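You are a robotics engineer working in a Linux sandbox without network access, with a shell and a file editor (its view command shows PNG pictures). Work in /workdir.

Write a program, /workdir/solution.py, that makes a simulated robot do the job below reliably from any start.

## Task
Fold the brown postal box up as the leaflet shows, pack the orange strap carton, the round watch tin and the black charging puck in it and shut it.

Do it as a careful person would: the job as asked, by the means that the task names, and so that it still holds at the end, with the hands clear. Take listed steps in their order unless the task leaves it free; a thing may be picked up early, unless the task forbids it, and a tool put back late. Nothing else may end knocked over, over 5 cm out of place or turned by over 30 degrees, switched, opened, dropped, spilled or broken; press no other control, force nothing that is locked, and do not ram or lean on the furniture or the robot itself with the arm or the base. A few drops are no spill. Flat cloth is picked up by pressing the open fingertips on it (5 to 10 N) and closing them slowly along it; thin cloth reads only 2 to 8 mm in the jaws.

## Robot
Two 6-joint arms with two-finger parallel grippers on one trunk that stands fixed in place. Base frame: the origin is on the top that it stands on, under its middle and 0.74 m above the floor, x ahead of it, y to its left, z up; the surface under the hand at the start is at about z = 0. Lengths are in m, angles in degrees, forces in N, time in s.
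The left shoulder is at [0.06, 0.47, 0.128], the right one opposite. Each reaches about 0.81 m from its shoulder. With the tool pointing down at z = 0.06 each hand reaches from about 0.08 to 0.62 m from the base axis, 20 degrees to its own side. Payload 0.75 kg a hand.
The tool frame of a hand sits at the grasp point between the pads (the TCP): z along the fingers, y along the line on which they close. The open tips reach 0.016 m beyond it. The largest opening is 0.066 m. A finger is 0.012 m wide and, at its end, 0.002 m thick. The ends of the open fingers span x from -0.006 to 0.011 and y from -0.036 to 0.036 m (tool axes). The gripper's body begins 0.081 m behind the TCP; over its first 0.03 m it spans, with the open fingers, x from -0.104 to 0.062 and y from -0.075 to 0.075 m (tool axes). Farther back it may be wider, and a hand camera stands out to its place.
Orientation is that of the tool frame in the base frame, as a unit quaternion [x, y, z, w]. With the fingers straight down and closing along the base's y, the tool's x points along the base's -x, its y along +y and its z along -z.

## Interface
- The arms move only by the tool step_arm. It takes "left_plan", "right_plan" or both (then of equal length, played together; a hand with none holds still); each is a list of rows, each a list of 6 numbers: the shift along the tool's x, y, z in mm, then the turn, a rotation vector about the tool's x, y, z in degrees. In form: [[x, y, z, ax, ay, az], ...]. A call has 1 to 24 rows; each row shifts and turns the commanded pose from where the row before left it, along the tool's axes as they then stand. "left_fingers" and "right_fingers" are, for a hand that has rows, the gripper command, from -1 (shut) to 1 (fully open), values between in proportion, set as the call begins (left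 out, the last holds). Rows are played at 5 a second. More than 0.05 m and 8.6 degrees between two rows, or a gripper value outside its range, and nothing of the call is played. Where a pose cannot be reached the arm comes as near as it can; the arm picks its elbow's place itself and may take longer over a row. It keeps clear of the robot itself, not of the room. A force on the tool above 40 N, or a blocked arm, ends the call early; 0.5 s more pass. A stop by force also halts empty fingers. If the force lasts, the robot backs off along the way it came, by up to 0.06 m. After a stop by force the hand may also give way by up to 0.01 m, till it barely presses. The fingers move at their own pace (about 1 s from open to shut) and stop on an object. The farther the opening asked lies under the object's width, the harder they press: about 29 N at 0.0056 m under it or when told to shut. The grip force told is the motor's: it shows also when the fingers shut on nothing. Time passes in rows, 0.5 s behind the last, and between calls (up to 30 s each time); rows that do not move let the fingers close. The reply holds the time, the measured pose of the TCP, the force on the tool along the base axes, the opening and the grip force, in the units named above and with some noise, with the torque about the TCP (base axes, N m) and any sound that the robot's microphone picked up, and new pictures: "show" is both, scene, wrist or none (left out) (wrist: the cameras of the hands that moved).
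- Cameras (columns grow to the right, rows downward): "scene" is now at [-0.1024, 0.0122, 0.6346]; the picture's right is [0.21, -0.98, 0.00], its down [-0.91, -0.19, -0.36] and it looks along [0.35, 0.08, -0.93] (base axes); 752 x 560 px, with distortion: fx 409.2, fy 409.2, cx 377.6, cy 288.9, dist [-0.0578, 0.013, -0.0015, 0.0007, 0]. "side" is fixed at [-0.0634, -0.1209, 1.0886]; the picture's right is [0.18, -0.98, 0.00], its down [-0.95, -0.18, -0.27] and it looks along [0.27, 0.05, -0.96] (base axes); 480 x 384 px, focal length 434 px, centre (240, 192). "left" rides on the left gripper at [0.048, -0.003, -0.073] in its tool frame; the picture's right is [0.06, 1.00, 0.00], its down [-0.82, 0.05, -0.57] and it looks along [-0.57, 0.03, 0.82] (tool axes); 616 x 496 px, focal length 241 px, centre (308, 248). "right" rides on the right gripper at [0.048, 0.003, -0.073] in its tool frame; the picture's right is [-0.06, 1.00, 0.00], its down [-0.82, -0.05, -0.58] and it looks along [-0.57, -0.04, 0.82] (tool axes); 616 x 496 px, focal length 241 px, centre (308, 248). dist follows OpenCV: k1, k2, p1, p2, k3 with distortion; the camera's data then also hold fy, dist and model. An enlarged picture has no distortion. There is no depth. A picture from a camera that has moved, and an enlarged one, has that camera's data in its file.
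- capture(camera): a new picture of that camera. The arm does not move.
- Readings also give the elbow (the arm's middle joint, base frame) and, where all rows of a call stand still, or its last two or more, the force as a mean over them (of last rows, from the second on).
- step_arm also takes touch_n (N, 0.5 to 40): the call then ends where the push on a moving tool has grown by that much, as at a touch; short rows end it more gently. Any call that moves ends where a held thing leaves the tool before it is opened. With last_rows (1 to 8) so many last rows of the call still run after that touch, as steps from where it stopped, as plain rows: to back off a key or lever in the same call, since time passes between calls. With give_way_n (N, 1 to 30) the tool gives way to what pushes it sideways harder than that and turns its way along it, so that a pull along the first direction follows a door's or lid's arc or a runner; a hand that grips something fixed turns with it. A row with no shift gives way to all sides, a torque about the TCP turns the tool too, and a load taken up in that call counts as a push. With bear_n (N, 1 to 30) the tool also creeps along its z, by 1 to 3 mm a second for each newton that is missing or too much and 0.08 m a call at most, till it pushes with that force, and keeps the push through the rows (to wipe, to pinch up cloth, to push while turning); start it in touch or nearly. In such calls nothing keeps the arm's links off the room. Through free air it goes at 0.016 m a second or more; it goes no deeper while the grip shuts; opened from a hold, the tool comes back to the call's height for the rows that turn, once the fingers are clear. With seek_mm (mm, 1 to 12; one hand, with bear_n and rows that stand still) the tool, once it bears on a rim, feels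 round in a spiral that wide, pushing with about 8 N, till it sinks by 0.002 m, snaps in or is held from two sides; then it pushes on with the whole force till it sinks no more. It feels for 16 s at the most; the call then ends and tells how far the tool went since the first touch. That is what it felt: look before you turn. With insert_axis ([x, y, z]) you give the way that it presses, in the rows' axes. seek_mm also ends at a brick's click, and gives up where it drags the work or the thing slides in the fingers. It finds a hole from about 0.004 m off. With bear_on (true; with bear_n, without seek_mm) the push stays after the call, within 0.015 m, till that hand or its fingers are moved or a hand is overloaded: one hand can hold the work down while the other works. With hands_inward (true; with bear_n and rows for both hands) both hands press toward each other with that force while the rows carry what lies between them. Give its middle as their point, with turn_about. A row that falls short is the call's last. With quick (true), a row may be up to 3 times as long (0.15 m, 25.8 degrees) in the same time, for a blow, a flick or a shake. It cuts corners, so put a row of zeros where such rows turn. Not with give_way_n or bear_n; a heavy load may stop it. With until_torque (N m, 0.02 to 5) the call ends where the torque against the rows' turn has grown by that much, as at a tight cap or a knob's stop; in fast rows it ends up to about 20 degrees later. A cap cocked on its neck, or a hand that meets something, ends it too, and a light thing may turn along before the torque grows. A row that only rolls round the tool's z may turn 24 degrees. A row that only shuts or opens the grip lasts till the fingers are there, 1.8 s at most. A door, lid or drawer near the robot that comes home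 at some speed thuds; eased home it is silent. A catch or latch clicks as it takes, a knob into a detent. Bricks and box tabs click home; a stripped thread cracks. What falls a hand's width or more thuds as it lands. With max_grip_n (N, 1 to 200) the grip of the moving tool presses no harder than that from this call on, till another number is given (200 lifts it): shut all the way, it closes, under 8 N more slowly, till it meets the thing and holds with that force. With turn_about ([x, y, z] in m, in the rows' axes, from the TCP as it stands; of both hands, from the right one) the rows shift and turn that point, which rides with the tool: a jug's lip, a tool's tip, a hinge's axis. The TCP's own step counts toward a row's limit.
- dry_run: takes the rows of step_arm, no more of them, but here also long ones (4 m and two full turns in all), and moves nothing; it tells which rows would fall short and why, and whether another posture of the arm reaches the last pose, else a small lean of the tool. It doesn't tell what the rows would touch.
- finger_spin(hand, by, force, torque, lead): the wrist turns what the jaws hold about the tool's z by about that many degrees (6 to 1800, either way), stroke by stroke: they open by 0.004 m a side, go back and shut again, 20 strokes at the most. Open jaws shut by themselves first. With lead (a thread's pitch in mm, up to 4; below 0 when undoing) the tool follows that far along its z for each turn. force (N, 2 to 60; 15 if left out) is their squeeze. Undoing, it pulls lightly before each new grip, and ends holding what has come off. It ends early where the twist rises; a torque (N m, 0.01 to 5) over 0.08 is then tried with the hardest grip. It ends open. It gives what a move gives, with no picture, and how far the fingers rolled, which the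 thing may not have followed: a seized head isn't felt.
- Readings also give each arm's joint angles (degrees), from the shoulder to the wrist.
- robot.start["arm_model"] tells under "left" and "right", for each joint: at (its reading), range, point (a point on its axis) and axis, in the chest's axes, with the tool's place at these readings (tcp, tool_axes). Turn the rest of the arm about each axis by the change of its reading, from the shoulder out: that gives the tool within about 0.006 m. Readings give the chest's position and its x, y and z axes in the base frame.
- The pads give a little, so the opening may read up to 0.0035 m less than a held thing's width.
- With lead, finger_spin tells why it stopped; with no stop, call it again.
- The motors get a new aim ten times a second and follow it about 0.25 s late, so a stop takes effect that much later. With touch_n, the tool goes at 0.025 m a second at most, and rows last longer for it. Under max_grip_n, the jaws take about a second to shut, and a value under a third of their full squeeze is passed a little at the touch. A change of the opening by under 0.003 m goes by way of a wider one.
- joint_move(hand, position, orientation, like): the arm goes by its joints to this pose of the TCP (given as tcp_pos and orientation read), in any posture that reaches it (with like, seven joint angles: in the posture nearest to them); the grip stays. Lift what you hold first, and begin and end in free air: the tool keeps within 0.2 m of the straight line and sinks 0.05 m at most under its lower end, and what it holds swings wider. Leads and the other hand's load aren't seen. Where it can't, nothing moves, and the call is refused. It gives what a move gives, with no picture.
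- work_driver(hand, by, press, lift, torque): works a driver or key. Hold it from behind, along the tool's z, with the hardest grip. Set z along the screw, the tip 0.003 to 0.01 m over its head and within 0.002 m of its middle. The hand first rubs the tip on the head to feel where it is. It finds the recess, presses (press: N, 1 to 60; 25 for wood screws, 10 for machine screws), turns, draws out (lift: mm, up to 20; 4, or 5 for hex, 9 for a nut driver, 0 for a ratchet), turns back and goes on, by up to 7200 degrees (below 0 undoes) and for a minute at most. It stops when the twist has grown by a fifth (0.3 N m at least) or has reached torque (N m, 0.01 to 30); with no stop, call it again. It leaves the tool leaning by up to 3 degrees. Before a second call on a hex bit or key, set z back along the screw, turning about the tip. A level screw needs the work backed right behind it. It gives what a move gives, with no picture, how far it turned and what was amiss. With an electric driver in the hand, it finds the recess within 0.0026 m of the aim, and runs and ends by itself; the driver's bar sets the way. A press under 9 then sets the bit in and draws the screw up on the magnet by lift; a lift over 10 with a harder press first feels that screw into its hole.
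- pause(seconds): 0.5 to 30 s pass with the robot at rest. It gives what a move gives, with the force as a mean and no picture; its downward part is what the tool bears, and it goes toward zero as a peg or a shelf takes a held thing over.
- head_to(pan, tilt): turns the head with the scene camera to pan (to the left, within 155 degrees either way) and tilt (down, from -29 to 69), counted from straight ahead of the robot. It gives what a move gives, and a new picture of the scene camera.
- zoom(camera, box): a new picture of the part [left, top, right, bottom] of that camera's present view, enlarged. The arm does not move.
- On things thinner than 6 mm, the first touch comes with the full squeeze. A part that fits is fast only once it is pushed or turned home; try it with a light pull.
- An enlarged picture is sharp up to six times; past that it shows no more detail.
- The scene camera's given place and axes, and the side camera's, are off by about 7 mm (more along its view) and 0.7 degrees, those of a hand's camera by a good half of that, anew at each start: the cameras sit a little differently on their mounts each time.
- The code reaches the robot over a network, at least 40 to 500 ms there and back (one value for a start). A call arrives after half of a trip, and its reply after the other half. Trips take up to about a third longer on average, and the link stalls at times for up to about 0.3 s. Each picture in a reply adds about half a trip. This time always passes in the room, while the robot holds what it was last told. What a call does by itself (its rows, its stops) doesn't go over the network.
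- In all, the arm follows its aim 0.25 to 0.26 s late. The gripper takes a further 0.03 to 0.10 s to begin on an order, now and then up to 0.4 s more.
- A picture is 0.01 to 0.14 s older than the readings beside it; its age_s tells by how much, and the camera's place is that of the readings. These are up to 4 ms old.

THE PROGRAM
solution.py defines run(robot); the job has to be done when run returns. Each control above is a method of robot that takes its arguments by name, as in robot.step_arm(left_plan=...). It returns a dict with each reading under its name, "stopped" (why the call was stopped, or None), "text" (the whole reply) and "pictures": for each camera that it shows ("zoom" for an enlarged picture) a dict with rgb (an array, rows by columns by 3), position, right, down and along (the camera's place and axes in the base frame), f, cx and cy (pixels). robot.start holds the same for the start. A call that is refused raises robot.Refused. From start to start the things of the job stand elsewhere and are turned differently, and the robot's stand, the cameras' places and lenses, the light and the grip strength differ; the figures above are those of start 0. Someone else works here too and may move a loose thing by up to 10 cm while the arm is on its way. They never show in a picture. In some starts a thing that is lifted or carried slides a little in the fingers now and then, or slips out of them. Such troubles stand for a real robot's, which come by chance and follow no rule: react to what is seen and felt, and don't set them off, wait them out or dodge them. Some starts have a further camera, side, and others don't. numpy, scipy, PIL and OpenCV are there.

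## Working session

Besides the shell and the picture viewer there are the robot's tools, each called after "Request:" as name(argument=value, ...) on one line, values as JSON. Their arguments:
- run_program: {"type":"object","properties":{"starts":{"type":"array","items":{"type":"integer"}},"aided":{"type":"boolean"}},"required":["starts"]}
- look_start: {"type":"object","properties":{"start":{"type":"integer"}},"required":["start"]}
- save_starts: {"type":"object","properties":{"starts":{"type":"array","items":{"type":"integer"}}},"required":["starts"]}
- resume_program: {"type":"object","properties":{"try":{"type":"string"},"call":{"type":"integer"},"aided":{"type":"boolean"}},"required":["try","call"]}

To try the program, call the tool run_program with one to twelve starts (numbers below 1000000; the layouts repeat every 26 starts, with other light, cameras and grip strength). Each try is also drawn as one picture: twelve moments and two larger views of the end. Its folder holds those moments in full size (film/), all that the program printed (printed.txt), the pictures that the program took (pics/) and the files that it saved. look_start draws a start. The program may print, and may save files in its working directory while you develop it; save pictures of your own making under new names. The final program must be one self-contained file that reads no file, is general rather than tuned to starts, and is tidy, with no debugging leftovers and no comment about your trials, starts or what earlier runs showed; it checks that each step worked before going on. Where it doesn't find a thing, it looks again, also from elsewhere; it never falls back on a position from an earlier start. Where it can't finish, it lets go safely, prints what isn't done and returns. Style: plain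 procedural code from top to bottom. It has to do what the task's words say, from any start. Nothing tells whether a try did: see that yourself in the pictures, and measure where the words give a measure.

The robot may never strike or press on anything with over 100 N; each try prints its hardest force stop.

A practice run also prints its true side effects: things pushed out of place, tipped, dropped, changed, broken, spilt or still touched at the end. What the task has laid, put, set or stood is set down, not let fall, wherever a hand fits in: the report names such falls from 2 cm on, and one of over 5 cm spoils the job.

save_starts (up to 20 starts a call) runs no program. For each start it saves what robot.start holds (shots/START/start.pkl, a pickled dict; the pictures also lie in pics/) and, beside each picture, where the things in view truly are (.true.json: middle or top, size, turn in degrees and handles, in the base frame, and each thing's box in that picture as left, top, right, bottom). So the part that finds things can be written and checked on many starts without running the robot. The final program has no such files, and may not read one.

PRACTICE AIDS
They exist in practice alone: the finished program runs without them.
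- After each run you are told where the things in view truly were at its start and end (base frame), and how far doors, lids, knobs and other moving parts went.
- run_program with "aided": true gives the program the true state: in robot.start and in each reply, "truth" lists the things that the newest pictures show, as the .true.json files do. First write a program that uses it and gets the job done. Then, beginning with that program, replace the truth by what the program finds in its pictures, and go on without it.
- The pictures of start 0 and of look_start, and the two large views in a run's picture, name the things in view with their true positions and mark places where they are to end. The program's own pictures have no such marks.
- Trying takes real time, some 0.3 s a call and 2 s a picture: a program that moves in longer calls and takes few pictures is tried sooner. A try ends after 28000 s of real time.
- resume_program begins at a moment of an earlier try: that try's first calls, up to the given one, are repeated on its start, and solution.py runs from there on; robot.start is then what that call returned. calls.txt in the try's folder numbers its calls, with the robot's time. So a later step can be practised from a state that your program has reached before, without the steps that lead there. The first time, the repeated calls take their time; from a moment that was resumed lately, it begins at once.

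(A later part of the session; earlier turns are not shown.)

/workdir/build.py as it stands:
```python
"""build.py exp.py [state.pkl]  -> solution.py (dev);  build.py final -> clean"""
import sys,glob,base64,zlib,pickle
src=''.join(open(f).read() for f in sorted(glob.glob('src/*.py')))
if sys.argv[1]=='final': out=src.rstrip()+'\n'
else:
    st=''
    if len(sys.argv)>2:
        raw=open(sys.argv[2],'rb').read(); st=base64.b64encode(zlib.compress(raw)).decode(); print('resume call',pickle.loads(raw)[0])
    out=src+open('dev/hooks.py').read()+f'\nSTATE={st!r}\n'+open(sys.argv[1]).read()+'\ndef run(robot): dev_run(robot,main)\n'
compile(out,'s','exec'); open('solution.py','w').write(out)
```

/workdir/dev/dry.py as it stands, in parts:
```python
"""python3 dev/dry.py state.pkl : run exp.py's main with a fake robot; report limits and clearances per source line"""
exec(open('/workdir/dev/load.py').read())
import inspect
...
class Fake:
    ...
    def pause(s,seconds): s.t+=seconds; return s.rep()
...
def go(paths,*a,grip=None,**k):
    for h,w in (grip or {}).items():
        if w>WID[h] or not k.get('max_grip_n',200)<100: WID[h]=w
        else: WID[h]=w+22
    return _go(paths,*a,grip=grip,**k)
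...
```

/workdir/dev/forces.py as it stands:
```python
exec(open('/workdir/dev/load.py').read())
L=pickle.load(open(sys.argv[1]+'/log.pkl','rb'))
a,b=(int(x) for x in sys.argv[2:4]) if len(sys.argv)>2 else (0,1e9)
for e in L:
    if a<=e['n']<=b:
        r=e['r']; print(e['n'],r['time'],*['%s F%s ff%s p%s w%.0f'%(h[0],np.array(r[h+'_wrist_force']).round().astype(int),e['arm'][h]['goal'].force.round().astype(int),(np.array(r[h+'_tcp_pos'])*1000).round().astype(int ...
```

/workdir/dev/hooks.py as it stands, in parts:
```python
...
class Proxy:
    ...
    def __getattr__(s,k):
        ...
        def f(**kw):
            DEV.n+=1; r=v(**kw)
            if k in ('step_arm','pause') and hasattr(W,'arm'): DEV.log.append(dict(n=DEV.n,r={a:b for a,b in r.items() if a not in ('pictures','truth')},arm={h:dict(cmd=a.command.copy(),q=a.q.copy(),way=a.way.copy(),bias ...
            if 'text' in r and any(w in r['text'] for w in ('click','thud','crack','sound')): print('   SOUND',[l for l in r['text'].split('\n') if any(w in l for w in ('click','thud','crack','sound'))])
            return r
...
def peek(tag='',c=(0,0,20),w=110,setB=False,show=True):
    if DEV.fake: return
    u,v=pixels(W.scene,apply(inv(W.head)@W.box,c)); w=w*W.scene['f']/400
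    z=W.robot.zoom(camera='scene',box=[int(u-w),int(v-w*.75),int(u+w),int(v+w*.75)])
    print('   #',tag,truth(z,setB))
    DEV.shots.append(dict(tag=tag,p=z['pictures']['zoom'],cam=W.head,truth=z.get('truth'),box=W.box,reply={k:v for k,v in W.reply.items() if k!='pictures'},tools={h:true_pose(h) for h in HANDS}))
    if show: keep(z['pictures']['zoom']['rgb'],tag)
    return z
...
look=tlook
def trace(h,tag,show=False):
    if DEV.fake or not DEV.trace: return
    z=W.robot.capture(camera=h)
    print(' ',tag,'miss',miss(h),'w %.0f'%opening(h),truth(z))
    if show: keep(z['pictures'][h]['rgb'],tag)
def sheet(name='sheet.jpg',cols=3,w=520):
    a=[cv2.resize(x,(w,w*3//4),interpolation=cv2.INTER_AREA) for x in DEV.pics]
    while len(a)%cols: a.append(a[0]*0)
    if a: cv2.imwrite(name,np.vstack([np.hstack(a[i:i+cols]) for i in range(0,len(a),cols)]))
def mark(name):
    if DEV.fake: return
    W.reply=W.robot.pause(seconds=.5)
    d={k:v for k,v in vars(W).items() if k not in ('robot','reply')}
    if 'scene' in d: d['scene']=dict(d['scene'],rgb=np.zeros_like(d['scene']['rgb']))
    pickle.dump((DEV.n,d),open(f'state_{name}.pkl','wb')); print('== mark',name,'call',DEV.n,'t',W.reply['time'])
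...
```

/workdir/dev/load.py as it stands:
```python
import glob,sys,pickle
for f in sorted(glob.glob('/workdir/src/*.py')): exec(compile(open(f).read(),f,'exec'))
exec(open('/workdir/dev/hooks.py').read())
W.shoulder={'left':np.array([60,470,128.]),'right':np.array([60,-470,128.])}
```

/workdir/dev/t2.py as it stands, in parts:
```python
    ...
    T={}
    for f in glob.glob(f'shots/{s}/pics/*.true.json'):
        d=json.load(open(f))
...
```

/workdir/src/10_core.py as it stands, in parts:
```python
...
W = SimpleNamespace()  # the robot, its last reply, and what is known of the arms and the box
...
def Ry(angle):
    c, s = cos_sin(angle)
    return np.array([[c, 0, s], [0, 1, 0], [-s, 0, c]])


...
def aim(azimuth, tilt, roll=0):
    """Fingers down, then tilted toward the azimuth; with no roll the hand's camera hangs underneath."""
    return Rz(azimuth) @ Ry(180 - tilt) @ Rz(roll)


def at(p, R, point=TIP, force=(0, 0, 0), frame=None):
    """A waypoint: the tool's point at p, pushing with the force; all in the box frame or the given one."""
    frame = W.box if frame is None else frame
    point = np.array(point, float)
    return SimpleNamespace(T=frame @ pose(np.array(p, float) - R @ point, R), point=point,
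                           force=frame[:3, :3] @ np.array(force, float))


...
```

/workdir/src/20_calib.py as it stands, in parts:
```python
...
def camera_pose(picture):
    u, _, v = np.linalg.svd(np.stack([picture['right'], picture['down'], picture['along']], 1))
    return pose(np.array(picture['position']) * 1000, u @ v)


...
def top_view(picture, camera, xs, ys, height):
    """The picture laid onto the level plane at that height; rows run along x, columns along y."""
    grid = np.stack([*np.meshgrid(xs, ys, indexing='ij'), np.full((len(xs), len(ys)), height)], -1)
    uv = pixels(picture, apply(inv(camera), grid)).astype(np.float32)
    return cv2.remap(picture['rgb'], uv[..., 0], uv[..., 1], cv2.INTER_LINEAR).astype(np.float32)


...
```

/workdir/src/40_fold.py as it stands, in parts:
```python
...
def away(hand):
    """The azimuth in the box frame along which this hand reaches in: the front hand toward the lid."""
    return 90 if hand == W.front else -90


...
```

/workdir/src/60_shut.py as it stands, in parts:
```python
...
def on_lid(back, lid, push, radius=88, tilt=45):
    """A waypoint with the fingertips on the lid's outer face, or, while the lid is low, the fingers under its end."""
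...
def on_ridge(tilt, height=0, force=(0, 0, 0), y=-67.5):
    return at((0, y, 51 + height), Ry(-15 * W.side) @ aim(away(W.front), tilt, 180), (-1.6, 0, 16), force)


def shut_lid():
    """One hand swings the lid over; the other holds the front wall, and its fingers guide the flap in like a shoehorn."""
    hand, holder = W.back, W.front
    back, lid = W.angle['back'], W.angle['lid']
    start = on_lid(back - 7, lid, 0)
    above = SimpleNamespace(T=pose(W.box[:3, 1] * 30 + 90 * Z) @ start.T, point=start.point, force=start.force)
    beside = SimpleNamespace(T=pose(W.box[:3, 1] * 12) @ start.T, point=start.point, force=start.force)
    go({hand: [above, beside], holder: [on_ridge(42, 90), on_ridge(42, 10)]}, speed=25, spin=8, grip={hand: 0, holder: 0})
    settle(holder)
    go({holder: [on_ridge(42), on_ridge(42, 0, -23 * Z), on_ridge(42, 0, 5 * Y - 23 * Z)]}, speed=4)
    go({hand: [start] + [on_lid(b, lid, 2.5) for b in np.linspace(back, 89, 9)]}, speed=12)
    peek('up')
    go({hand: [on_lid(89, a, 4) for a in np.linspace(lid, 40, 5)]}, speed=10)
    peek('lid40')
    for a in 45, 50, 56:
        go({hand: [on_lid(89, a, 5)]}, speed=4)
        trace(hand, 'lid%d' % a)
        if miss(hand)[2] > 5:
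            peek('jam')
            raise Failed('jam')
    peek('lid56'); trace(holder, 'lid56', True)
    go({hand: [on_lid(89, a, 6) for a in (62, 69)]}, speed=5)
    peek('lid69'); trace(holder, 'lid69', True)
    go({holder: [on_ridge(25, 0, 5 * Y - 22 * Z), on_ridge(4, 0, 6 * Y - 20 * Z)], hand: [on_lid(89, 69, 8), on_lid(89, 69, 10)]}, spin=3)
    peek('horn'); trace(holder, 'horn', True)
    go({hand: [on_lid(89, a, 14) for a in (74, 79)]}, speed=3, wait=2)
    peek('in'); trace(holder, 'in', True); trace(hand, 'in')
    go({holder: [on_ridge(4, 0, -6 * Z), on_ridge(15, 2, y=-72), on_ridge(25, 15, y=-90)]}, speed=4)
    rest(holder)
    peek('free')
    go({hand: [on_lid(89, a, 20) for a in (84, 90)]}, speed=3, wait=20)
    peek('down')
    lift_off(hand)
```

Request:
resume_program(try="044_start0", call=508, aided=true)

```text
start 0: the program ran to its end; ended at 938 s after 76 calls; force stops 1, the hardest at 40 N; side effects: post box roll is still touched; post box lid is still touched; picture: runs/047_start0/film.png
truly, at the start (base frame, m): brown postal box middle [0.195, -0.045, 0.002], turned 164.0 degrees; orange strap carton middle [0.11, 0.253, 0.013], turned 111.0 degrees; brown postal box inside top [0.195, -0.047, 0.003], turned 164.0 degrees; round watch tin middle [0.038, 0.229, 0.014], turned 108.0 degrees; black charging puck middle [0.179, 0.275, 0.013], turned 108.0 degrees; brown postal box left lid wing middle [0.239, -0.254, 0.002], turned to 0.0 degrees (shut 90.0, open 0.0); goods tray middle [0.11, 0.253, 0.006], turned 108.0 degrees; brown postal box lid flap middle [0.12, -0.307, 0.002], turned to 0.0 degrees (shut 90.0, open 0.0); brown postal box left back ear middle [0.275, -0.167, 0.002], turned to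 0.0 degrees (shut 90.0, open 0.0); brown postal box inner wall middle [0.236, 0.099, 0.002], turned to 0.0 degrees (shut 90.0, open 0.0); brown postal box lid middle [0.144, -0.224, 0.002], turned to 0.0 degrees (shut 90.0, open 0.0); brown postal box wall top middle [0.229, 0.073, 0.002], turned to -0.0 degrees (shut 90.0, open 0.0); brown postal box front wall middle [0.221, 0.047, 0.002], turned to -0.0 degrees (shut 90.0, open 0.0); brown postal box left front ear middle [0.328, 0.018, 0.002], turned to -0.0 degrees (shut 90.0, open 0.0); brown postal box right front ear middle [0.116, 0.079, 0.002], turned to -0.0 degrees (shut 90.0, open 0.0); postal box leaflet middle [0.464, -0.016, 0.133], turned -83.0 degrees
truly, at the end (base frame, m): brown postal box middle [0.17, 0.009, 0.002], turned -180.0 degrees; orange strap carton middle [0.11, 0.253, 0.013], turned 111.0 degrees; brown postal box inside top [0.17, 0.007, 0.003], turned -180.0 degrees; round watch tin middle [0.038, 0.229, 0.014], turned 108.0 degrees; black charging puck middle [0.179, 0.275, 0.013], turned 108.0 degrees; brown postal box wall top middle [0.169, 0.077, 0.049], turned to 91.5 degrees (shut 90.0, open 0.0); brown postal box lid middle [0.17, -0.004, 0.082], turned to 60.6 degrees (shut 90.0, open 0.0); brown postal box front wall middle [0.169, 0.081, 0.026], turned to 89.7 degrees (shut 90.0, open 0.0); brown postal box lid flap middle [0.169, 0.07, 0.101], turned to 67.4 degrees (shut 90.0, open 0.0); brown postal box inner wall middle [0.169, 0.073, 0.026], turned to 87.6 degrees (shut 90.0, open 0.0); brown postal box right front ear middle [0.112, 0.077, 0.026], turned to 89.6 degrees (shut 90.0, open 0.0); brown postal box left lid wing middle [0.252, 0.008, 0.067], turned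 to 87.6 degrees (shut 90.0, open 0.0); brown postal box right lid wing middle [0.087, 0.007, 0.067], turned to 87.7 degrees (shut 90.0, open 0.0); brown postal box back wall middle [0.17, -0.063, 0.026], turned to 90.6 degrees (shut 90.0, open 0.0); brown postal box left side middle [0.256, 0.01, 0.026], turned to 89.4 degrees (shut 90.0, open 0.0); brown postal box left back ear middle [0.23, -0.057, 0.026], turned to 93.2 degrees (shut 90.0, open 0.0)
truly, parts that move: brown postal box left lid wing turns from 90 (shut) to 0 (open) degrees: 0 at the start, 0 to 148 on the way, 87.6 at the end; brown postal box lid flap turns from 90 (shut) to 0 (open) degrees: 0 at the start, -34.6 to 118.5 on the way, 67.4 at the end; brown postal box left back ear turns from 90 (shut) to 0 (open) degrees: 0 at the start, 0 to 94.9 on the way, 93.2 at the end; brown postal box inner wall turns from 90 (shut) to 0 (open) degrees: 0 at the start, 0 to 90.5 on the way, 87.6 at the end; brown postal box lid turns from 90 (shut) to 0 (open) degrees: 0 at the start, -0.1 to 60.6 on the way, 60.6 at the end; brown postal box wall top turns from 90 (shut) to 0 (open) degrees: -0 at the start, -0 to 91.5 on the way, 91.5 at the end; brown postal box front wall turns from 90 (shut) to 0 (open) degrees: -0 at the start, -0 to 90.5 on the way, 89.7 at the end; brown postal box left front ear turns from 90 (shut) to 0 (open) degrees: -0 at the start, -0 to 89.6 on the way, 89.6 at the end
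  wing over miss [-1.9  3.6 -4.1] w 2 dbox 0,0,-0 L=90 Lf=90 Lb=86 Rb=86 F=89 T=89 I=90 B=37 flap=-34 Lw=148
  wing over miss [ 4.5  3.8 -2.8] w 2 dbox -1,-1,-0 L=90 Rf=90 Lb=86 Rb=86 F=89 T=89 I=90 B=36 lid=2 flap=-34 Rw=148
  flap over miss [ 0.1 -0.1  0.2] w 2 dbox -1,-1,-0 L=90 Lb=86 Rb=86 F=89 T=89 I=90 B=12 lid=4 flap=118 Lw=88 Rw=88
  flap up miss [ 0.4 -1.1 -0.7] w 2 dbox -1,-1,-0 L=90 R=90 Lb=87 Rb=88 F=89 T=89 I=90 B=58 lid=8 flap=69 Rw=88
LOOK wings 907.6 box 162,10,180 moved -1,-1,-0 Lf=90 Rf=90 Lb=86 Rb=86 F=89 T=89 I=90 B=27 lid=4 flap=68 Lw=88 Rw=88 
== mark wings call 565 t 909.7
   # up dbox 0,1,-0 L=89 R=90 Rf=90 F=90 T=89 I=90 B=85 lid=11 flap=68 Lw=88 Rw=88
   # lid40 dbox 0,1,-0 L=89 Rf=90 Lb=90 F=90 T=89 I=90 B=90 lid=39 flap=68 Lw=88 Rw=88
  lid45 miss [-0.4  0.2 -0.9] w 0 dbox 0,1,-0 L=89 Rf=90 Lb=90 F=90 T=89 I=90 B=90 lid=44 flap=68 Lw=88 Rw=88
  lid50 miss [ 1.4  1.8 -4.5] w 0 dbox 0,1,-0 L=89 Rf=90 Lb=90 F=90 T=89 I=90 B=90 lid=50 flap=68 Lw=88 Rw=88
  lid56 miss [ 1.1  1.7 -4.5] w 0 dbox 0,1,-0 L=89 Rf=90 Lb=90 F=90 T=89 I=90 B=90 lid=56 flap=68 Lw=88 Rw=88
   # lid56 dbox 0,1,-0 L=89 Rf=90 Lb=90 F=90 T=89 I=90 B=90 lid=56 flap=68 Lw=88 Rw=88
  lid56 miss [0.2 0.6 0.9] w 0 dbox 0,1,-0 L=89 Rf=90 Lb=90 F=90 T=89 I=90 B=90 lid=56 flap=68 Lw=88 Rw=88
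last):
  File "solution.py", line 1043, in dev_run
    main(robot)
    ~~~~^^^^^^^
  File "solution.py", line 1066, in main
    shut_lid(); look('shut'); W.robot.pause(seconds=20); look('later'); mark('shut')
    ~~~~~~~~^^
  File "solution.py", line 939, in shut_lid
    go({hand: [on_lid(89, a, 6) for a in (62, 69)]}, speed=5)
    ~~^^^^^^^^^^^^^^^^^^^^^^^^^^^^^^^^^^^^^^^^^^^^^^^^^^^^^^^
  File "solution.py", line 228, in go
    play({hand: plan + [[0.] * 6] * wait for hand, plan in rows.items()}, grip, **options)
    ~~~~^^^^^^^^^^^^^^^^^^^^^^^^^^^^^^^^^^^^^^^^^^^^^^^^^^^^^^^^^^^^^^^^^^^^^^^^^^^^^^^^^^
  File "solution.py", line 238, in play
    raise Stopped('the arm was ' + W.reply['stopped'])
<run_path>.Stopped: the arm was stopped in row 5 (right hand): the force on the tool passed its limit at 40 N (the readings are from after the stop); the commanded pose is now the measured one
```

```bash
cd /workdir; python3 dev/forces.py runs/047_start0 570 600; python3 - <<'EOF'
a=__import__('cv2').imread('runs/047_start0/sheet.jpg'); import cv2,numpy as np
print(a.shape)
f=cv2.imread('runs/047_start0/film.png')
cv2.imwrite('v/a.jpg',np.vstack([np.hstack([a[780:1170,:1040],cv2.resize(f[690:860,260:487],(520,390),interpolation=cv2.INTER_CUBIC)])]))
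EOF
```

```text
570 919.9 l F[-1 -1  5] ff[0 0 0] p[174  86  72] w0 r F[0 2 0] ff[0 0 0] p[ 154 -232   40] w0 
571 923.1 l F[ 0  3 18] ff[  0  -5 -23] p[174  86  64] w0 r F[-1  1  1] ff[0 0 0] p[ 154 -232   40] w0 
572 928.5 l F[ 1  3 21] ff[  0  -5 -23] p[174  86  64] w0 r F[-2 -8 -2] ff[0 2 0] p[169 -72 142] w0 
574 931.2 l F[-1  1 19] ff[  0  -5 -23] p[174  86  64] w0 r F[-2 -8  2] ff[ 0  3 -3] p[169 -22 123] w0 
576 932.3 l F[ 0  1 19] ff[  0  -5 -23] p[174  86  64] w0 r F[-3 -8  3] ff[ 0  4 -3] p[169 -17 118] w0 
578 933.9 l F[ 0  2 19] ff[  0  -5 -23] p[174  86  64] w0 r F[ -2 -10   0] ff[ 0  3 -4] p[169  -6 116] w0 
580 935.2 l F[-1  2 19] ff[  0  -5 -23] p[174  86  64] w0 r F[-3 -9  3] ff[ 0  3 -4] p[169   0 108] w0 
584 937.5 l F[0 2 2] ff[  0  -5 -23] p[175  87  64] w0 r F[-2 -2 -1] ff[ 0  2 -6] p[170   5 103] w0 stopped in row 5 (right hand): the force on the to
(1170, 1560, 3)
```

View /workdir/v/a.jpg

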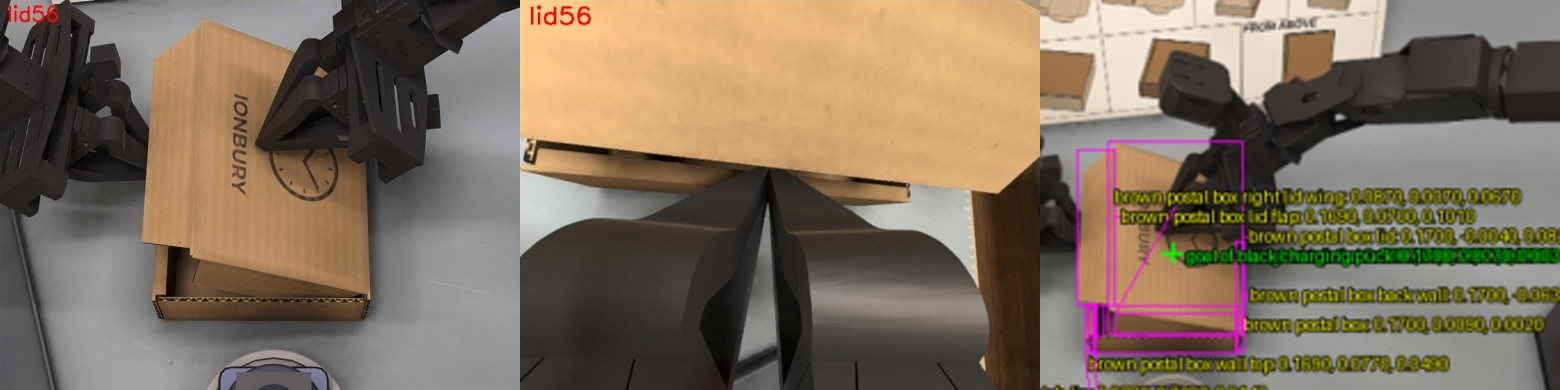

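```bash
cd /workdir
python3 - <<'EOF'
s=open('src/60_shut.py').read()
a=s.index("    go({hand: [start] + [on_lid"); b=s.index("    go({holder: [on_ridge(4, 0, -6")
s=s[:a]+'''    go({hand: [start] + [on_lid(b, lid, 2.5) for b in np.linspace(back, 89, 9)]}, speed=12)
    go({hand: [on_lid(89, a, 4) for a in np.linspace(lid, 35, 5)]}, speed=10)
    for a, radius in (44, 75), (52, 62), (60, 55):
        go({hand: [on_lid(89, a, 6, radius)]}, speed=4)
        trace(hand, 'lid%d' % a)
    for tilt, a, push in (45, 64, 10), (35, 64, 14), (25, 63, 15), (10, 61, 15), (-4, 61, 15), (-4, 66, 19), (-4, 72, 20), (-4, 79, 20):
        go({holder: [on_ridge(tilt, 0, 6 * Y - 20 * Z)], hand: [on_lid(89, a, push, 55)]}, speed=3, spin=3)
        trace(holder, 'tilt%d lid%d %s %s' % (tilt, a, W.reply[hand + '_wrist_force'], W.reply[holder + '_wrist_force']), a in (61, 79))
        if tilt < 0:
            peek('lid%d' % a)
'''+s[b:]
s=s.replace("go({holder: [on_ridge(4, 0, -6 * Z), on_ridge(15, 2, y=-72)","go({holder: [on_ridge(-4, 0, -6 * Z), on_ridge(10, 2, y=-72)")
s=s.replace("on_lid(89, a, 20) for a in (84, 90)","on_lid(89, a, 22, 55) for a in (84, 90)")
s=s.replace("    return at((0, y, 51 + height), Ry(-15 * W.side) @ aim(away(W.front), tilt, 180), (-1.6, 0, 16), force)","    return at((0, y, 51 + height + max(0, -.18 * tilt)), Ry(-15 * W.side) @ aim(away(W.front), tilt, 180), (-1.6, 0, 16), force)")
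s=s.replace("on_ridge(42","on_ridge(45")
open('src/60_shut.py','w').write(s)
EOF
cat > exp.py <<'EOF'
def main(robot):
    shut_lid(); look('shut'); W.robot.pause(seconds=20); look('later'); mark('shut')
EOF
python3 dev/dry.py runs/047_start0/state_wings.pkl; python3 build.py exp.py runs/047_start0/state_wings.pkl
```

```text
r shut_lid:29 < main:2 {'card': 8} [61, -4, 124, 55, 37, -61]
time 77.0
resume call 565
```

Request:
resume_program(try="047_start0", call=565, aided=true)

```text
start 0: the program ran to its end; ended at 945 s after 28 calls; force stops 1, the hardest at 40 N; side effects: post box roll is still touched; post box lid is still touched; post box flap is still touched; picture: runs/048_start0/film.png
truly, at the start (base frame, m): brown postal box middle [0.195, -0.045, 0.002], turned 164.0 degrees; orange strap carton middle [0.11, 0.253, 0.013], turned 111.0 degrees; brown postal box inside top [0.195, -0.047, 0.003], turned 164.0 degrees; round watch tin middle [0.038, 0.229, 0.014], turned 108.0 degrees; black charging puck middle [0.179, 0.275, 0.013], turned 108.0 degrees; brown postal box left lid wing middle [0.239, -0.254, 0.002], turned to 0.0 degrees (shut 90.0, open 0.0); goods tray middle [0.11, 0.253, 0.006], turned 108.0 degrees; brown postal box lid flap middle [0.12, -0.307, 0.002], turned to 0.0 degrees (shut 90.0, open 0.0); brown postal box left back ear middle [0.275, -0.167, 0.002], turned to 0.0 degrees (shut 90.0, open 0.0); brown postal box inner wall middle [0.236, 0.099, 0.002], turned to 0.0 degrees (shut 90.0, open 0.0); brown postal box lid middle [0.144, -0.224, 0.002], turned to 0.0 degrees (shut 90.0, open 0.0); brown postal box wall top middle [0.229, 0.073, 0.002], turned to -0.0 degrees (shut 90.0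, open 0.0); brown postal box front wall middle [0.221, 0.047, 0.002], turned to -0.0 degrees (shut 90.0, open 0.0); brown postal box left front ear middle [0.328, 0.018, 0.002], turned to -0.0 degrees (shut 90.0, open 0.0); brown postal box right front ear middle [0.116, 0.079, 0.002], turned to -0.0 degrees (shut 90.0, open 0.0); postal box leaflet middle [0.464, -0.016, 0.133], turned -83.0 degrees
truly, at the end (base frame, m): brown postal box middle [0.171, 0.008, 0.002], turned 175.0 degrees; orange strap carton middle [0.11, 0.253, 0.013], turned 111.0 degrees; brown postal box inside top [0.171, 0.007, 0.003], turned 175.0 degrees; round watch tin middle [0.038, 0.229, 0.014], turned 108.0 degrees; black charging puck middle [0.179, 0.275, 0.013], turned 108.0 degrees; brown postal box wall top middle [0.177, 0.077, 0.05], turned to 90.7 degrees (shut 90.0, open 0.0); brown postal box lid middle [0.169, -0.008, 0.078], turned to 70.0 degrees (shut 90.0, open 0.0); brown postal box lid flap middle [0.176, 0.058, 0.089], turned to 94.6 degrees (shut 90.0, open 0.0); brown postal box front wall middle [0.178, 0.08, 0.026], turned to 89.4 degrees (shut 90.0, open 0.0); brown postal box inner wall middle [0.177, 0.073, 0.026], turned to 88.5 degrees (shut 90.0, open 0.0); brown postal box right front ear middle [0.12, 0.082, 0.026], turned to 89.6 degrees (shut 90.0, open 0.0); brown postal box back wall middle [0.164, -0.065, 0.026], turned to 84.2 degrees (shut 90.0, open 0.0); brown postal box left lid wing middle [0.253, -0.005, 0.063], turned to 87.5 degrees (shut 90.0, open 0.0); brown postal box right lid wing middle [0.088, 0.01, 0.063], turned to 87.7 degrees (shut 90.0, open 0.0); brown postal box left back ear middle [0.224, -0.066, 0.026], turned to 89.2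 degrees (shut 90.0, open 0.0); brown postal box right back ear middle [0.105, -0.054, 0.026], turned to 89.2 degrees (shut 90.0, open 0.0)
truly, parts that move: brown postal box left lid wing turns from 90 (shut) to 0 (open) degrees: 0 at the start, 0 to 148 on the way, 87.5 at the end; brown postal box lid flap turns from 90 (shut) to 0 (open) degrees: 0 at the start, -34.6 to 118.5 on the way, 94.6 at the end; brown postal box left back ear turns from 90 (shut) to 0 (open) degrees: 0 at the start, 0 to 92.9 on the way, 89.2 at the end; brown postal box inner wall turns from 90 (shut) to 0 (open) degrees: 0 at the start, 0 to 90.5 on the way, 88.5 at the end; brown postal box lid turns from 90 (shut) to 0 (open) degrees: 0 at the start, 0 to 70 on the way, 70 at the end; brown postal box wall top turns from 90 (shut) to 0 (open) degrees: -0 at the start, -0 to 90.7 on the way, 90.7 at the end; brown postal box front wall turns from 90 (shut) to 0 (open) degrees: -0 at the start, -0 to 90.5 on the way, 89.4 at the end; brown postal box left front ear turns from 90 (shut) to 0 (open) degrees: -0 at the start, -0 to -0 on the way, -0 at the end
  lid44 miss [-0.1 -2.3  0.7] w 0 dbox 0,0,-0 L=89 Lb=90 Rb=90 F=90 T=89 I=90 B=90 lid=43 flap=68 Lw=88 Rw=88
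  lid52 miss [ 1.7 -1.2 -0.2] w 0 dbox 0,0,-0 L=89 Lb=90 Rb=90 F=90 T=89 I=90 B=90 lid=51 flap=68 Lw=88 Rw=88
  lid60 miss [ 2.  -1.8 -0.4] w 0 dbox 0,0,-0 L=89 Lb=90 Rb=90 F=90 T=89 I=90 B=90 lid=60 flap=68 Lw=88 Rw=88
  tilt45 lid64 [-2.2, -7.5, 11.2] [1.3, 2.3, 17.0] miss [-0.5  0.7  1. ] w 0 dbox 0,0,-0 L=89 Lb=90 Rb=90 F=90 T=89 I=90 B=90 lid=62 flap=68 Lw=88 Rw=88
  tilt35 lid64 [-1.7, -10.6, 12.1] [-1.2, 7.4, 15.2] miss [-0.6 -0.6  0.9] w 0 dbox 0,0,-0 L=89 Lb=90 Rb=90 F=89 T=89 I=90 B=90 lid=60 flap=76 Lw=88 Rw=88
  tilt25 lid63 [-1.8, -8.8, 14.5] [-1.5, 8.6, 19.6] miss [-0.6 -0.3  0.7] w 0 dbox 0,0,-0 L=89 Lb=93 Rb=93 F=89 T=89 I=90 B=91 lid=58 flap=88 Lw=88 Rw=88
  tilt10 lid61 [-0.3, -2.7, 6.8] [-1.5, 7.8, 18.7] miss [-0.4  0.3  0.1] w 0 dbox 0,0,-0 L=89 Lb=90 Rb=90 F=90 T=89 I=90 B=90 lid=62 flap=103 Lw=88 Rw=88
  tilt-4 lid61 [0.2, -9.5, 9.1] [-3.6, 20.9, 17.6] miss [-7.6 -5.4  0.3] w 0 dbox -3,0,-5 L=89 Lb=89 Rb=89 F=89 T=90 I=89 B=84 lid=70 flap=102 Lw=88 Rw=88
   # lid61 dbox -3,0,-5 Rf=90 Lb=89 Rb=89 F=89 T=90 I=89 B=84 lid=70 flap=102 Lw=88 Rw=88
  tilt-4 lid66 [-1.1, -20.0, 22.5] [-3.0, 21.5, 17.5] miss [-8.1 -5.5  0.1] w 0 dbox -3,0,-5 Rf=90 Lb=89 Rb=89 F=89 T=90 I=89 B=84 lid=70 flap=101 Lw=88 Rw=88
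   # lid66 dbox -3,0,-5 Rf=90 Lb=89 Rb=89 F=89 T=90 I=89 B=84 lid=70 flap=101 Lw=88 Rw=88
 File "solution.py", line 1055, in main
    shut_lid(); look('shut'); W.robot.pause(seconds=20); look('later'); mark('shut')
    ~~~~~~~~^^
  File "solution.py", line 934, in shut_lid
    go({holder: [on_ridge(tilt, 0, 6 * Y - 20 * Z)], hand: [on_lid(89, a, push, 55)]}, speed=3, spin=3)
    ~~^^^^^^^^^^^^^^^^^^^^^^^^^^^^^^^^^^^^^^^^^^^^^^^^^^^^^^^^^^^^^^^^^^^^^^^^^^^^^^^^^^^^^^^^^^^^^^^^^
  File "solution.py", line 228, in go
    play({hand: plan + [[0.] * 6] * wait for hand, plan in rows.items()}, grip, **options)
    ~~~~^^^^^^^^^^^^^^^^^^^^^^^^^^^^^^^^^^^^^^^^^^^^^^^^^^^^^^^^^^^^^^^^^^^^^^^^^^^^^^^^^^
  File "solution.py", line 238, in play
    raise Stopped('the arm was ' + W.reply['stopped'])
<run_path>.Stopped: the arm was stopped in row 2 (right hand): the force on the tool passed its limit at 40 N (the readings are from after the stop); the commanded pose is now the measured one
```

```bash
cd /workdir; python3 - <<'EOF'
s=open('src/60_shut.py').read()
s=s.replace("(45, 64, 10), (35, 64, 14), (25, 63, 15), (10, 61, 15), (-4, 61, 15), (-4, 66, 19), (-4, 72, 20), (-4, 79, 20):","(45, 62, 9), (35, 61, 13), (25, 60, 13), (12, 62, 13), (12, 68, 15), (12, 74, 15), (12, 79, 15):")
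s=s.replace("if tilt < 0:","if a > 70:").replace("a in (61, 79)","a == 79")
s=s.replace("on_ridge(-4, 0, -6 * Z), on_ridge(10, 2, y=-72)","on_ridge(12, 0, -6 * Z), on_ridge(15, 2, y=-72)")
s=s.replace("on_lid(89, a, 22, 55) for a in (84, 90)","on_lid(89, a, 18, 55) for a in (84, 90)")
s=s.replace(" + max(0, -.18 * tilt)","")
open('src/60_shut.py','w').write(s)
EOF
python3 build.py exp.py runs/047_start0/state_wings.pkl
```

```text
resume call 565
```

Request:
resume_program(try="047_start0", call=565, aided=true)

```text
start 0: the program ran to its end; ended at 990 s after 54 calls; force stops 0; side effects: none; picture: runs/049_start0/film.png
truly, at the start (base frame, m): brown postal box middle [0.195, -0.045, 0.002], turned 164.0 degrees; orange strap carton middle [0.11, 0.253, 0.013], turned 111.0 degrees; brown postal box inside top [0.195, -0.047, 0.003], turned 164.0 degrees; round watch tin middle [0.038, 0.229, 0.014], turned 108.0 degrees; black charging puck middle [0.179, 0.275, 0.013], turned 108.0 degrees; brown postal box left lid wing middle [0.239, -0.254, 0.002], turned to 0.0 degrees (shut 90.0, open 0.0); goods tray middle [0.11, 0.253, 0.006], turned 108.0 degrees; brown postal box lid flap middle [0.12, -0.307, 0.002], turned to 0.0 degrees (shut 90.0, open 0.0); brown postal box left back ear middle [0.275, -0.167, 0.002], turned to 0.0 degrees (shut 90.0, open 0.0); brown postal box inner wall middle [0.236, 0.099, 0.002], turned to 0.0 degrees (shut 90.0, open 0.0); brown postal box lid middle [0.144, -0.224, 0.002], turned to 0.0 degrees (shut 90.0, open 0.0); brown postal box wall top middle [0.229, 0.073, 0.002], turned to -0.0 degrees (shut 90.0, open 0.0); brown postal box front wall middle [0.221, 0.047, 0.002], turned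 to -0.0 degrees (shut 90.0, open 0.0); brown postal box left front ear middle [0.328, 0.018, 0.002], turned to -0.0 degrees (shut 90.0, open 0.0); brown postal box right front ear middle [0.116, 0.079, 0.002], turned to -0.0 degrees (shut 90.0, open 0.0); postal box leaflet middle [0.464, -0.016, 0.133], turned -83.0 degrees
truly, at the end (base frame, m): brown postal box middle [0.168, 0.006, 0.002], turned 180.0 degrees; orange strap carton middle [0.11, 0.253, 0.013], turned 111.0 degrees; brown postal box inside top [0.168, 0.004, 0.003], turned 180.0 degrees; round watch tin middle [0.038, 0.229, 0.014], turned 108.0 degrees; black charging puck middle [0.179, 0.275, 0.013], turned 108.0 degrees; goods tray middle [0.11, 0.253, 0.006], turned 108.0 degrees; brown postal box wall top middle [0.168, 0.074, 0.05], turned to 89.1 degrees (shut 90.0, open 0.0); brown postal box front wall middle [0.168, 0.078, 0.026], turned to 89.4 degrees (shut 90.0, open 0.0); brown postal box inner wall middle [0.168, 0.071, 0.026], turned to 90.0 degrees (shut 90.0, open 0.0); brown postal box lid flap middle [0.168, 0.066, 0.023], turned to 84.3 degrees (shut 90.0, open 0.0); brown postal box left back ear middle [0.227, -0.063, 0.026], turned to 89.4 degrees (shut 90.0, open 0.0); brown postal box back wall middle [0.167, -0.067, 0.026], turned to 87.5 degrees (shut 90.0, open 0.0); brown postal box right back ear middle [0.108, -0.062, 0.026], turned to 89.4 degrees (shut 90.0, open 0.0); brown postal box left side middle [0.254, 0.005, 0.026], turned to 89.7 degrees (shut 90.0, open 0.0); brown postal box lid middle [0.168, -0.001, 0.046], turned to 95.3 degrees (shut 90.0, open 0.0)
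truly, parts that move: brown postal box left lid wing turns from 90 (shut) to 0 (open) degrees: 0 at the start, 0 to 87.8 on the way, 87.8 at the end; brown postal box lid flap turns from 90 (shut) to 0 (open) degrees: 0 at the start, 0 to 104.3 on the way, 84.3 at the end; brown postal box left back ear turns from 90 (shut) to 0 (open) degrees: 0 at the start, 0 to 90.1 on the way, 89.4 at the end; brown postal box inner wall turns from 90 (shut) to 0 (open) degrees: 0 at the start, 0 to 90.5 on the way, 90 at the end; brown postal box lid turns from 90 (shut) to 0 (open) degrees: 0 at the start, 0 to 95.3 on the way, 95.3 at the end; brown postal box wall top turns from 90 (shut) to 0 (open) degrees: -0 at the start, -0 to 89.2 on the way, 89.1 at the end; brown postal box front wall turns from 90 (shut) to 0 (open) degrees: -0 at the start, -0 to 90.5 on the way, 89.4 at the end; brown postal box left front ear turns from 90 (shut) to 0 (open) degrees: -0 at the start, -0 to 89.6 on the way, 89.6 at the end
  lid44 miss [-0.1 -2.3  0.7] w 0 dbox 0,0,-0 L=89 Lb=90 Rb=90 F=90 T=89 I=90 B=90 lid=43 flap=68 Lw=88 Rw=88
  lid52 miss [ 1.7 -1.2 -0.2] w 0 dbox 0,0,-0 L=89 Lb=90 Rb=90 F=90 T=89 I=90 B=90 lid=51 flap=68 Lw=88 Rw=88
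  lid60 miss [ 2.  -1.8 -0.4] w 0 dbox 0,0,-0 L=89 Lb=90 Rb=90 F=90 T=89 I=90 B=90 lid=60 flap=68 Lw=88 Rw=88
  tilt45 lid62 [-0.7, -2.3, 6.2] [0.0, 0.2, 15.8] miss [-0.5  1.   1.2] w 0 dbox 0,1,-0 L=89 Lb=90 Rb=90 F=90 T=89 I=90 B=90 lid=62 flap=68 Lw=88 Rw=88
  tilt35 lid61 [0.9, -1.7, 10.4] [-1.6, 6.0, 14.4] miss [-0.  0.  1.] w 0 dbox 0,0,-0 L=89 Lb=90 Rb=90 F=89 T=89 I=90 B=90 lid=59 flap=77 Lw=88 Rw=88
  tilt25 lid60 [1.3, -3.7, 9.6] [-2.3, 8.1, 17.5] miss [-0.1  0.1  0.7] w 0 dbox 0,0,-0 L=89 Lb=90 Rb=90 F=89 T=89 I=90 B=90 lid=58 flap=86 Lw=88 Rw=88
  tilt12 lid62 [0.6, -2.6, 8.8] [-2.2, 7.9, 16.6] miss [-0.   0.7  0.6] w 0 dbox 0,0,-0 L=89 Lb=90 Rb=90 F=90 T=89 I=90 B=90 lid=61 flap=102 Lw=88 Rw=88
  tilt12 lid68 [0.1, -0.8, 4.6] [-1.5, 6.9, 17.5] miss [-0.   0.9  0.6] w 0 dbox 0,0,-0 L=89 Lb=89 Rb=89 F=90 T=89 I=90 B=86 lid=78 flap=103 Lw=88 Rw=88
  tilt12 lid74 [1.1, -3.0, 9.0] [-0.9, 7.3, 17.8] miss [-0.1  0.9  0.6] w 0 dbox 0,0,-0 L=89 Lb=89 Rb=89 F=90 T=89 I=90 B=86 lid=83 flap=104 Lw=88 Rw=88
   # lid74 dbox 0,0,-0 Rf=90 Lb=89 Rb=89 F=90 T=89 I=90 B=86 lid=83 flap=104 Lw=88 Rw=88
  tilt12 lid79 [0.0, -9.7, 16.3] [-1.2, 7.8, 18.2] miss [-0.1  0.1  0.7] w 0 dbox 0,0,-0 Rf=90 Lb=89 Rb=89 F=89 T=89 I=90 B=88 lid=82 flap=104 Lw=88 Rw=88
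   # lid79 dbox 0,0,-0 Rf=90 Lb=89 Rb=89 F=89 T=89 I=90 B=88 lid=82 flap=104 Lw=88 Rw=88
   # free dbox 0,2,-0 L=89 R=90 Lb=89 Rb=89 T=89 I=90 B=87 lid=93 flap=87 Lw=88 Rw=88
   # down dbox 0,2,-0 L=90 R=90 Lb=89 Rb=89 T=89 I=90 B=88 lid=95 flap=84 Lw=88 Rw=88
LOOK shut 965.9 box 162,8,180 moved 0,2,-0 L=90 Lf=90 Rf=90 Lb=89 Rb=89 F=89 T=89 I=90 B=88 flap=84 
LOOK later 965.9 box 162,8,180 moved 0,0,-0 L=90 Lf=90 Rf=90 Lb=89 Rb=89 F=89 T=89 I=90 B=88 lid=95 flap=84 
== mark shut call 619 t 989.4
```

```bash
cd /workdir; ls shots/0 shots/0/pics; python3 - <<'EOF'
exec(open('/workdir/dev/load.py').read())
import json,glob
t=[]
for s in range(26):
    st=pickle.load(open(f'shots/{s}/start.pkl','rb')); p=st['pictures']['scene']
    tr=json.load(open(glob.glob(f'shots/{s}/pics/*scene.true.json')[0]))
    tr=tr if isinstance(tr,list) else tr.get('things',tr)
    d={x['name']:x for x in tr}
    if s==0: print(list(d), d['goods tray'])
    c=np.array(d['goods tray']['centre'])*1000
    v=top_view(p,camera_pose(p),np.arange(c[0]+150,c[0]-150,-1.4),np.arange(c[1]+150,c[1]-150,-1.4),20).astype(np.uint8)[:,:,::-1].copy()
    cv2.putText(v,str(s),(3,18),0,.6,(0,0,255),2); t.append(v)
    print(s,c[:2].round().astype(int).tolist(),d['goods tray']['yaw'],[(k.split()[-1],*(np.array(d[k]['centre'][:2])*1000).round().astype(int).tolist()) for k in ('orange strap carton','round watch tin','black charging puck') if k in d],d['orange strap carton']['yaw'])
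while len(t)%7: t.append(t[0]*0)
cv2.imwrite('v/a.jpg',np.vstack([np.hstack(t[i:i+7]) for i in range(0,len(t),7)]))
EOF
```

```text
shots/0:
pics
start.pkl

shots/0/pics:
000_left.json
000_left.png
000_left.true.json
000_right.json
000_right.png
000_right.true.json
000_scene.json
000_scene.png
000_scene.true.json
000_side.json
000_side.png
000_side.true.json
['brown postal box', 'orange strap carton', 'brown postal box inside', 'round watch tin', 'black charging puck', 'brown postal box left lid wing', 'goods tray', 'brown postal box lid flap', 'brown postal box left back ear', 'brown postal box inner wall', 'brown postal box lid', 'brown postal box wall top', 'brown postal box front wall', 'brown postal box left front ear', 'brown postal box right front ear', 'postal box leaflet'] {'name': 'goods tray', 'centre': [0.11, 0.253, 0.006], 'size': [0.15, 0.26, 0.012], 'yaw': 108.0, 'tilt': 0, 'foot_top_z': [0.0, 0.012], 'box': [212, 218, 309, 371]}
0 [110, 253] 108.0 [('carton', 110, 253), ('tin', 38, 229), ('puck', 179, 275)] 111.0Traceback (most recent call last):
  File "<stdin>", line 10, in <module>
KeyError: 'goods tray'
```

View /workdir/v/a.jpg

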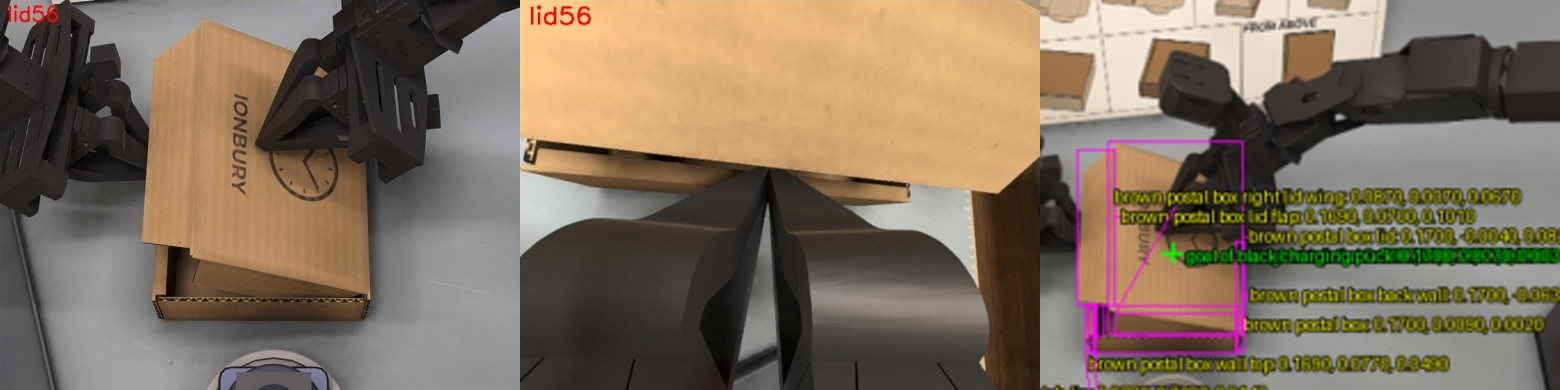

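```bash
cd /workdir; python3 - <<'EOF'
exec(open('/workdir/dev/load.py').read())
import json,glob
t=[];ALL={}
for s in range(26):
    st=pickle.load(open(f'shots/{s}/start.pkl','rb')); p=st['pictures']['scene']; d={}
    for f in glob.glob(f'shots/{s}/pics/*.true.json'):
        tr=json.load(open(f)); tr=tr if isinstance(tr,list) else tr.get('things',tr); d.update({x['name']:x for x in tr})
    ALL[s]=d
    G=[k for k in ('orange strap carton','round watch tin','black charging puck') if k in d]
    c=np.array(d['goods tray']['centre'])*1000 if 'goods tray' in d else np.array([150,260,0])
    v=top_view(p,camera_pose(p),np.arange(c[0]+150,c[0]-150,-1.4),np.arange(c[1]+150,c[1]-150,-1.4),20).astype(np.uint8)[:,:,::-1].copy()
    cv2.putText(v,str(s),(3,18),0,.6,(0,0,255),2); t.append(v)
    print(s,c[:2].round().astype(int).tolist(),d.get('goods tray',{}).get('yaw'),*['%s %d,%d'%(k.split()[-1][0],*(np.array(d[k]['centre'][:2])*1000)) for k in G],d.get('orange strap carton',{}).get('yaw'))
pickle.dump(ALL,open('dev/layouts.pkl','wb'))
while len(t)%7: t.append(t[0]*0)
cv2.imwrite('v/b.jpg',np.vstack([np.hstack(t[i:i+7]) for i in range(0,len(t),7)]))
EOF
```

```text
0 [110, 253] 108.0 c 110,253 t 38,229 p 179,275 111.0
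1 [150, 260] None c 136,248 t 137,172 p 134,320 -176.0
2 [225, 329] 171.0 c 225,329 t 214,254 p 235,400 174.0
3 [183, 290] -76.0 c 183,290 t 257,308 p 113,273 -73.0
4 [317, 341] -4.0 c 317,341 t 323,417 p 313,269 -1.0
5 [264, 309] -159.0 c 264,309 t 291,238 p 238,376 -156.0
6 [158, -253] -119.0 c 158,-253 t 224,-290 p 95,-218 -116.0
7 [235, 269] -173.0 c 235,269 t 244,194 p 226,341 -170.0
8 [236, 317] -177.0 c 236,317 t 240,241 p 232,389 -174.0
9 [207, 292] 85.0 c 207,292 t 131,299 p 279,286 88.0
10 [146, 276] -56.0 c 146,276 t 209,318 p 86,235 -53.0
11 [149, 258] 107.0 c 149,258 t 76,236 p 217,280 110.0
12 [115, 276] -80.0 c 115,276 t 190,289 p 44,264 -77.0
13 [164, 262] 135.0 c 164,262 t 110,208 p 215,313 138.0
14 [240, 313] 101.0 c 240,313 t 165,299 p 310,326 104.0
15 [172, 243] -100.0 c 172,243 t 247,230 p 101,254 -97.0
16 [150, 260] None c 63,259 t 52,334 p 74,188 11.0
17 [292, 273] -101.0 c 292,273 t 367,258 p 222,287 -98.0
18 [134, 251] -69.0 c 134,251 t 205,278 p 67,225 -66.0
19 [206, 246] -7.0 c 206,246 t 215,322 p 197,175 -4.0
20 [147, 282] 71.0 c 147,282 t 75,307 p 215,259 74.0
21 [127, 244] 80.0 c 127,244 t 53,258 p 198,232 83.0
22 [156, 303] 95.0 c 156,303 t 80,296 p 228,309 98.0
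23 [278, 338] 25.0 c 278,338 t 246,406 p 308,272 28.0
24 [289, 238] 86.0 c 289,238 t 213,244 p 361,233 89.0
25 [276, 355] -180.0 c 276,355 t 276,279 p 276,427 -177.0
```

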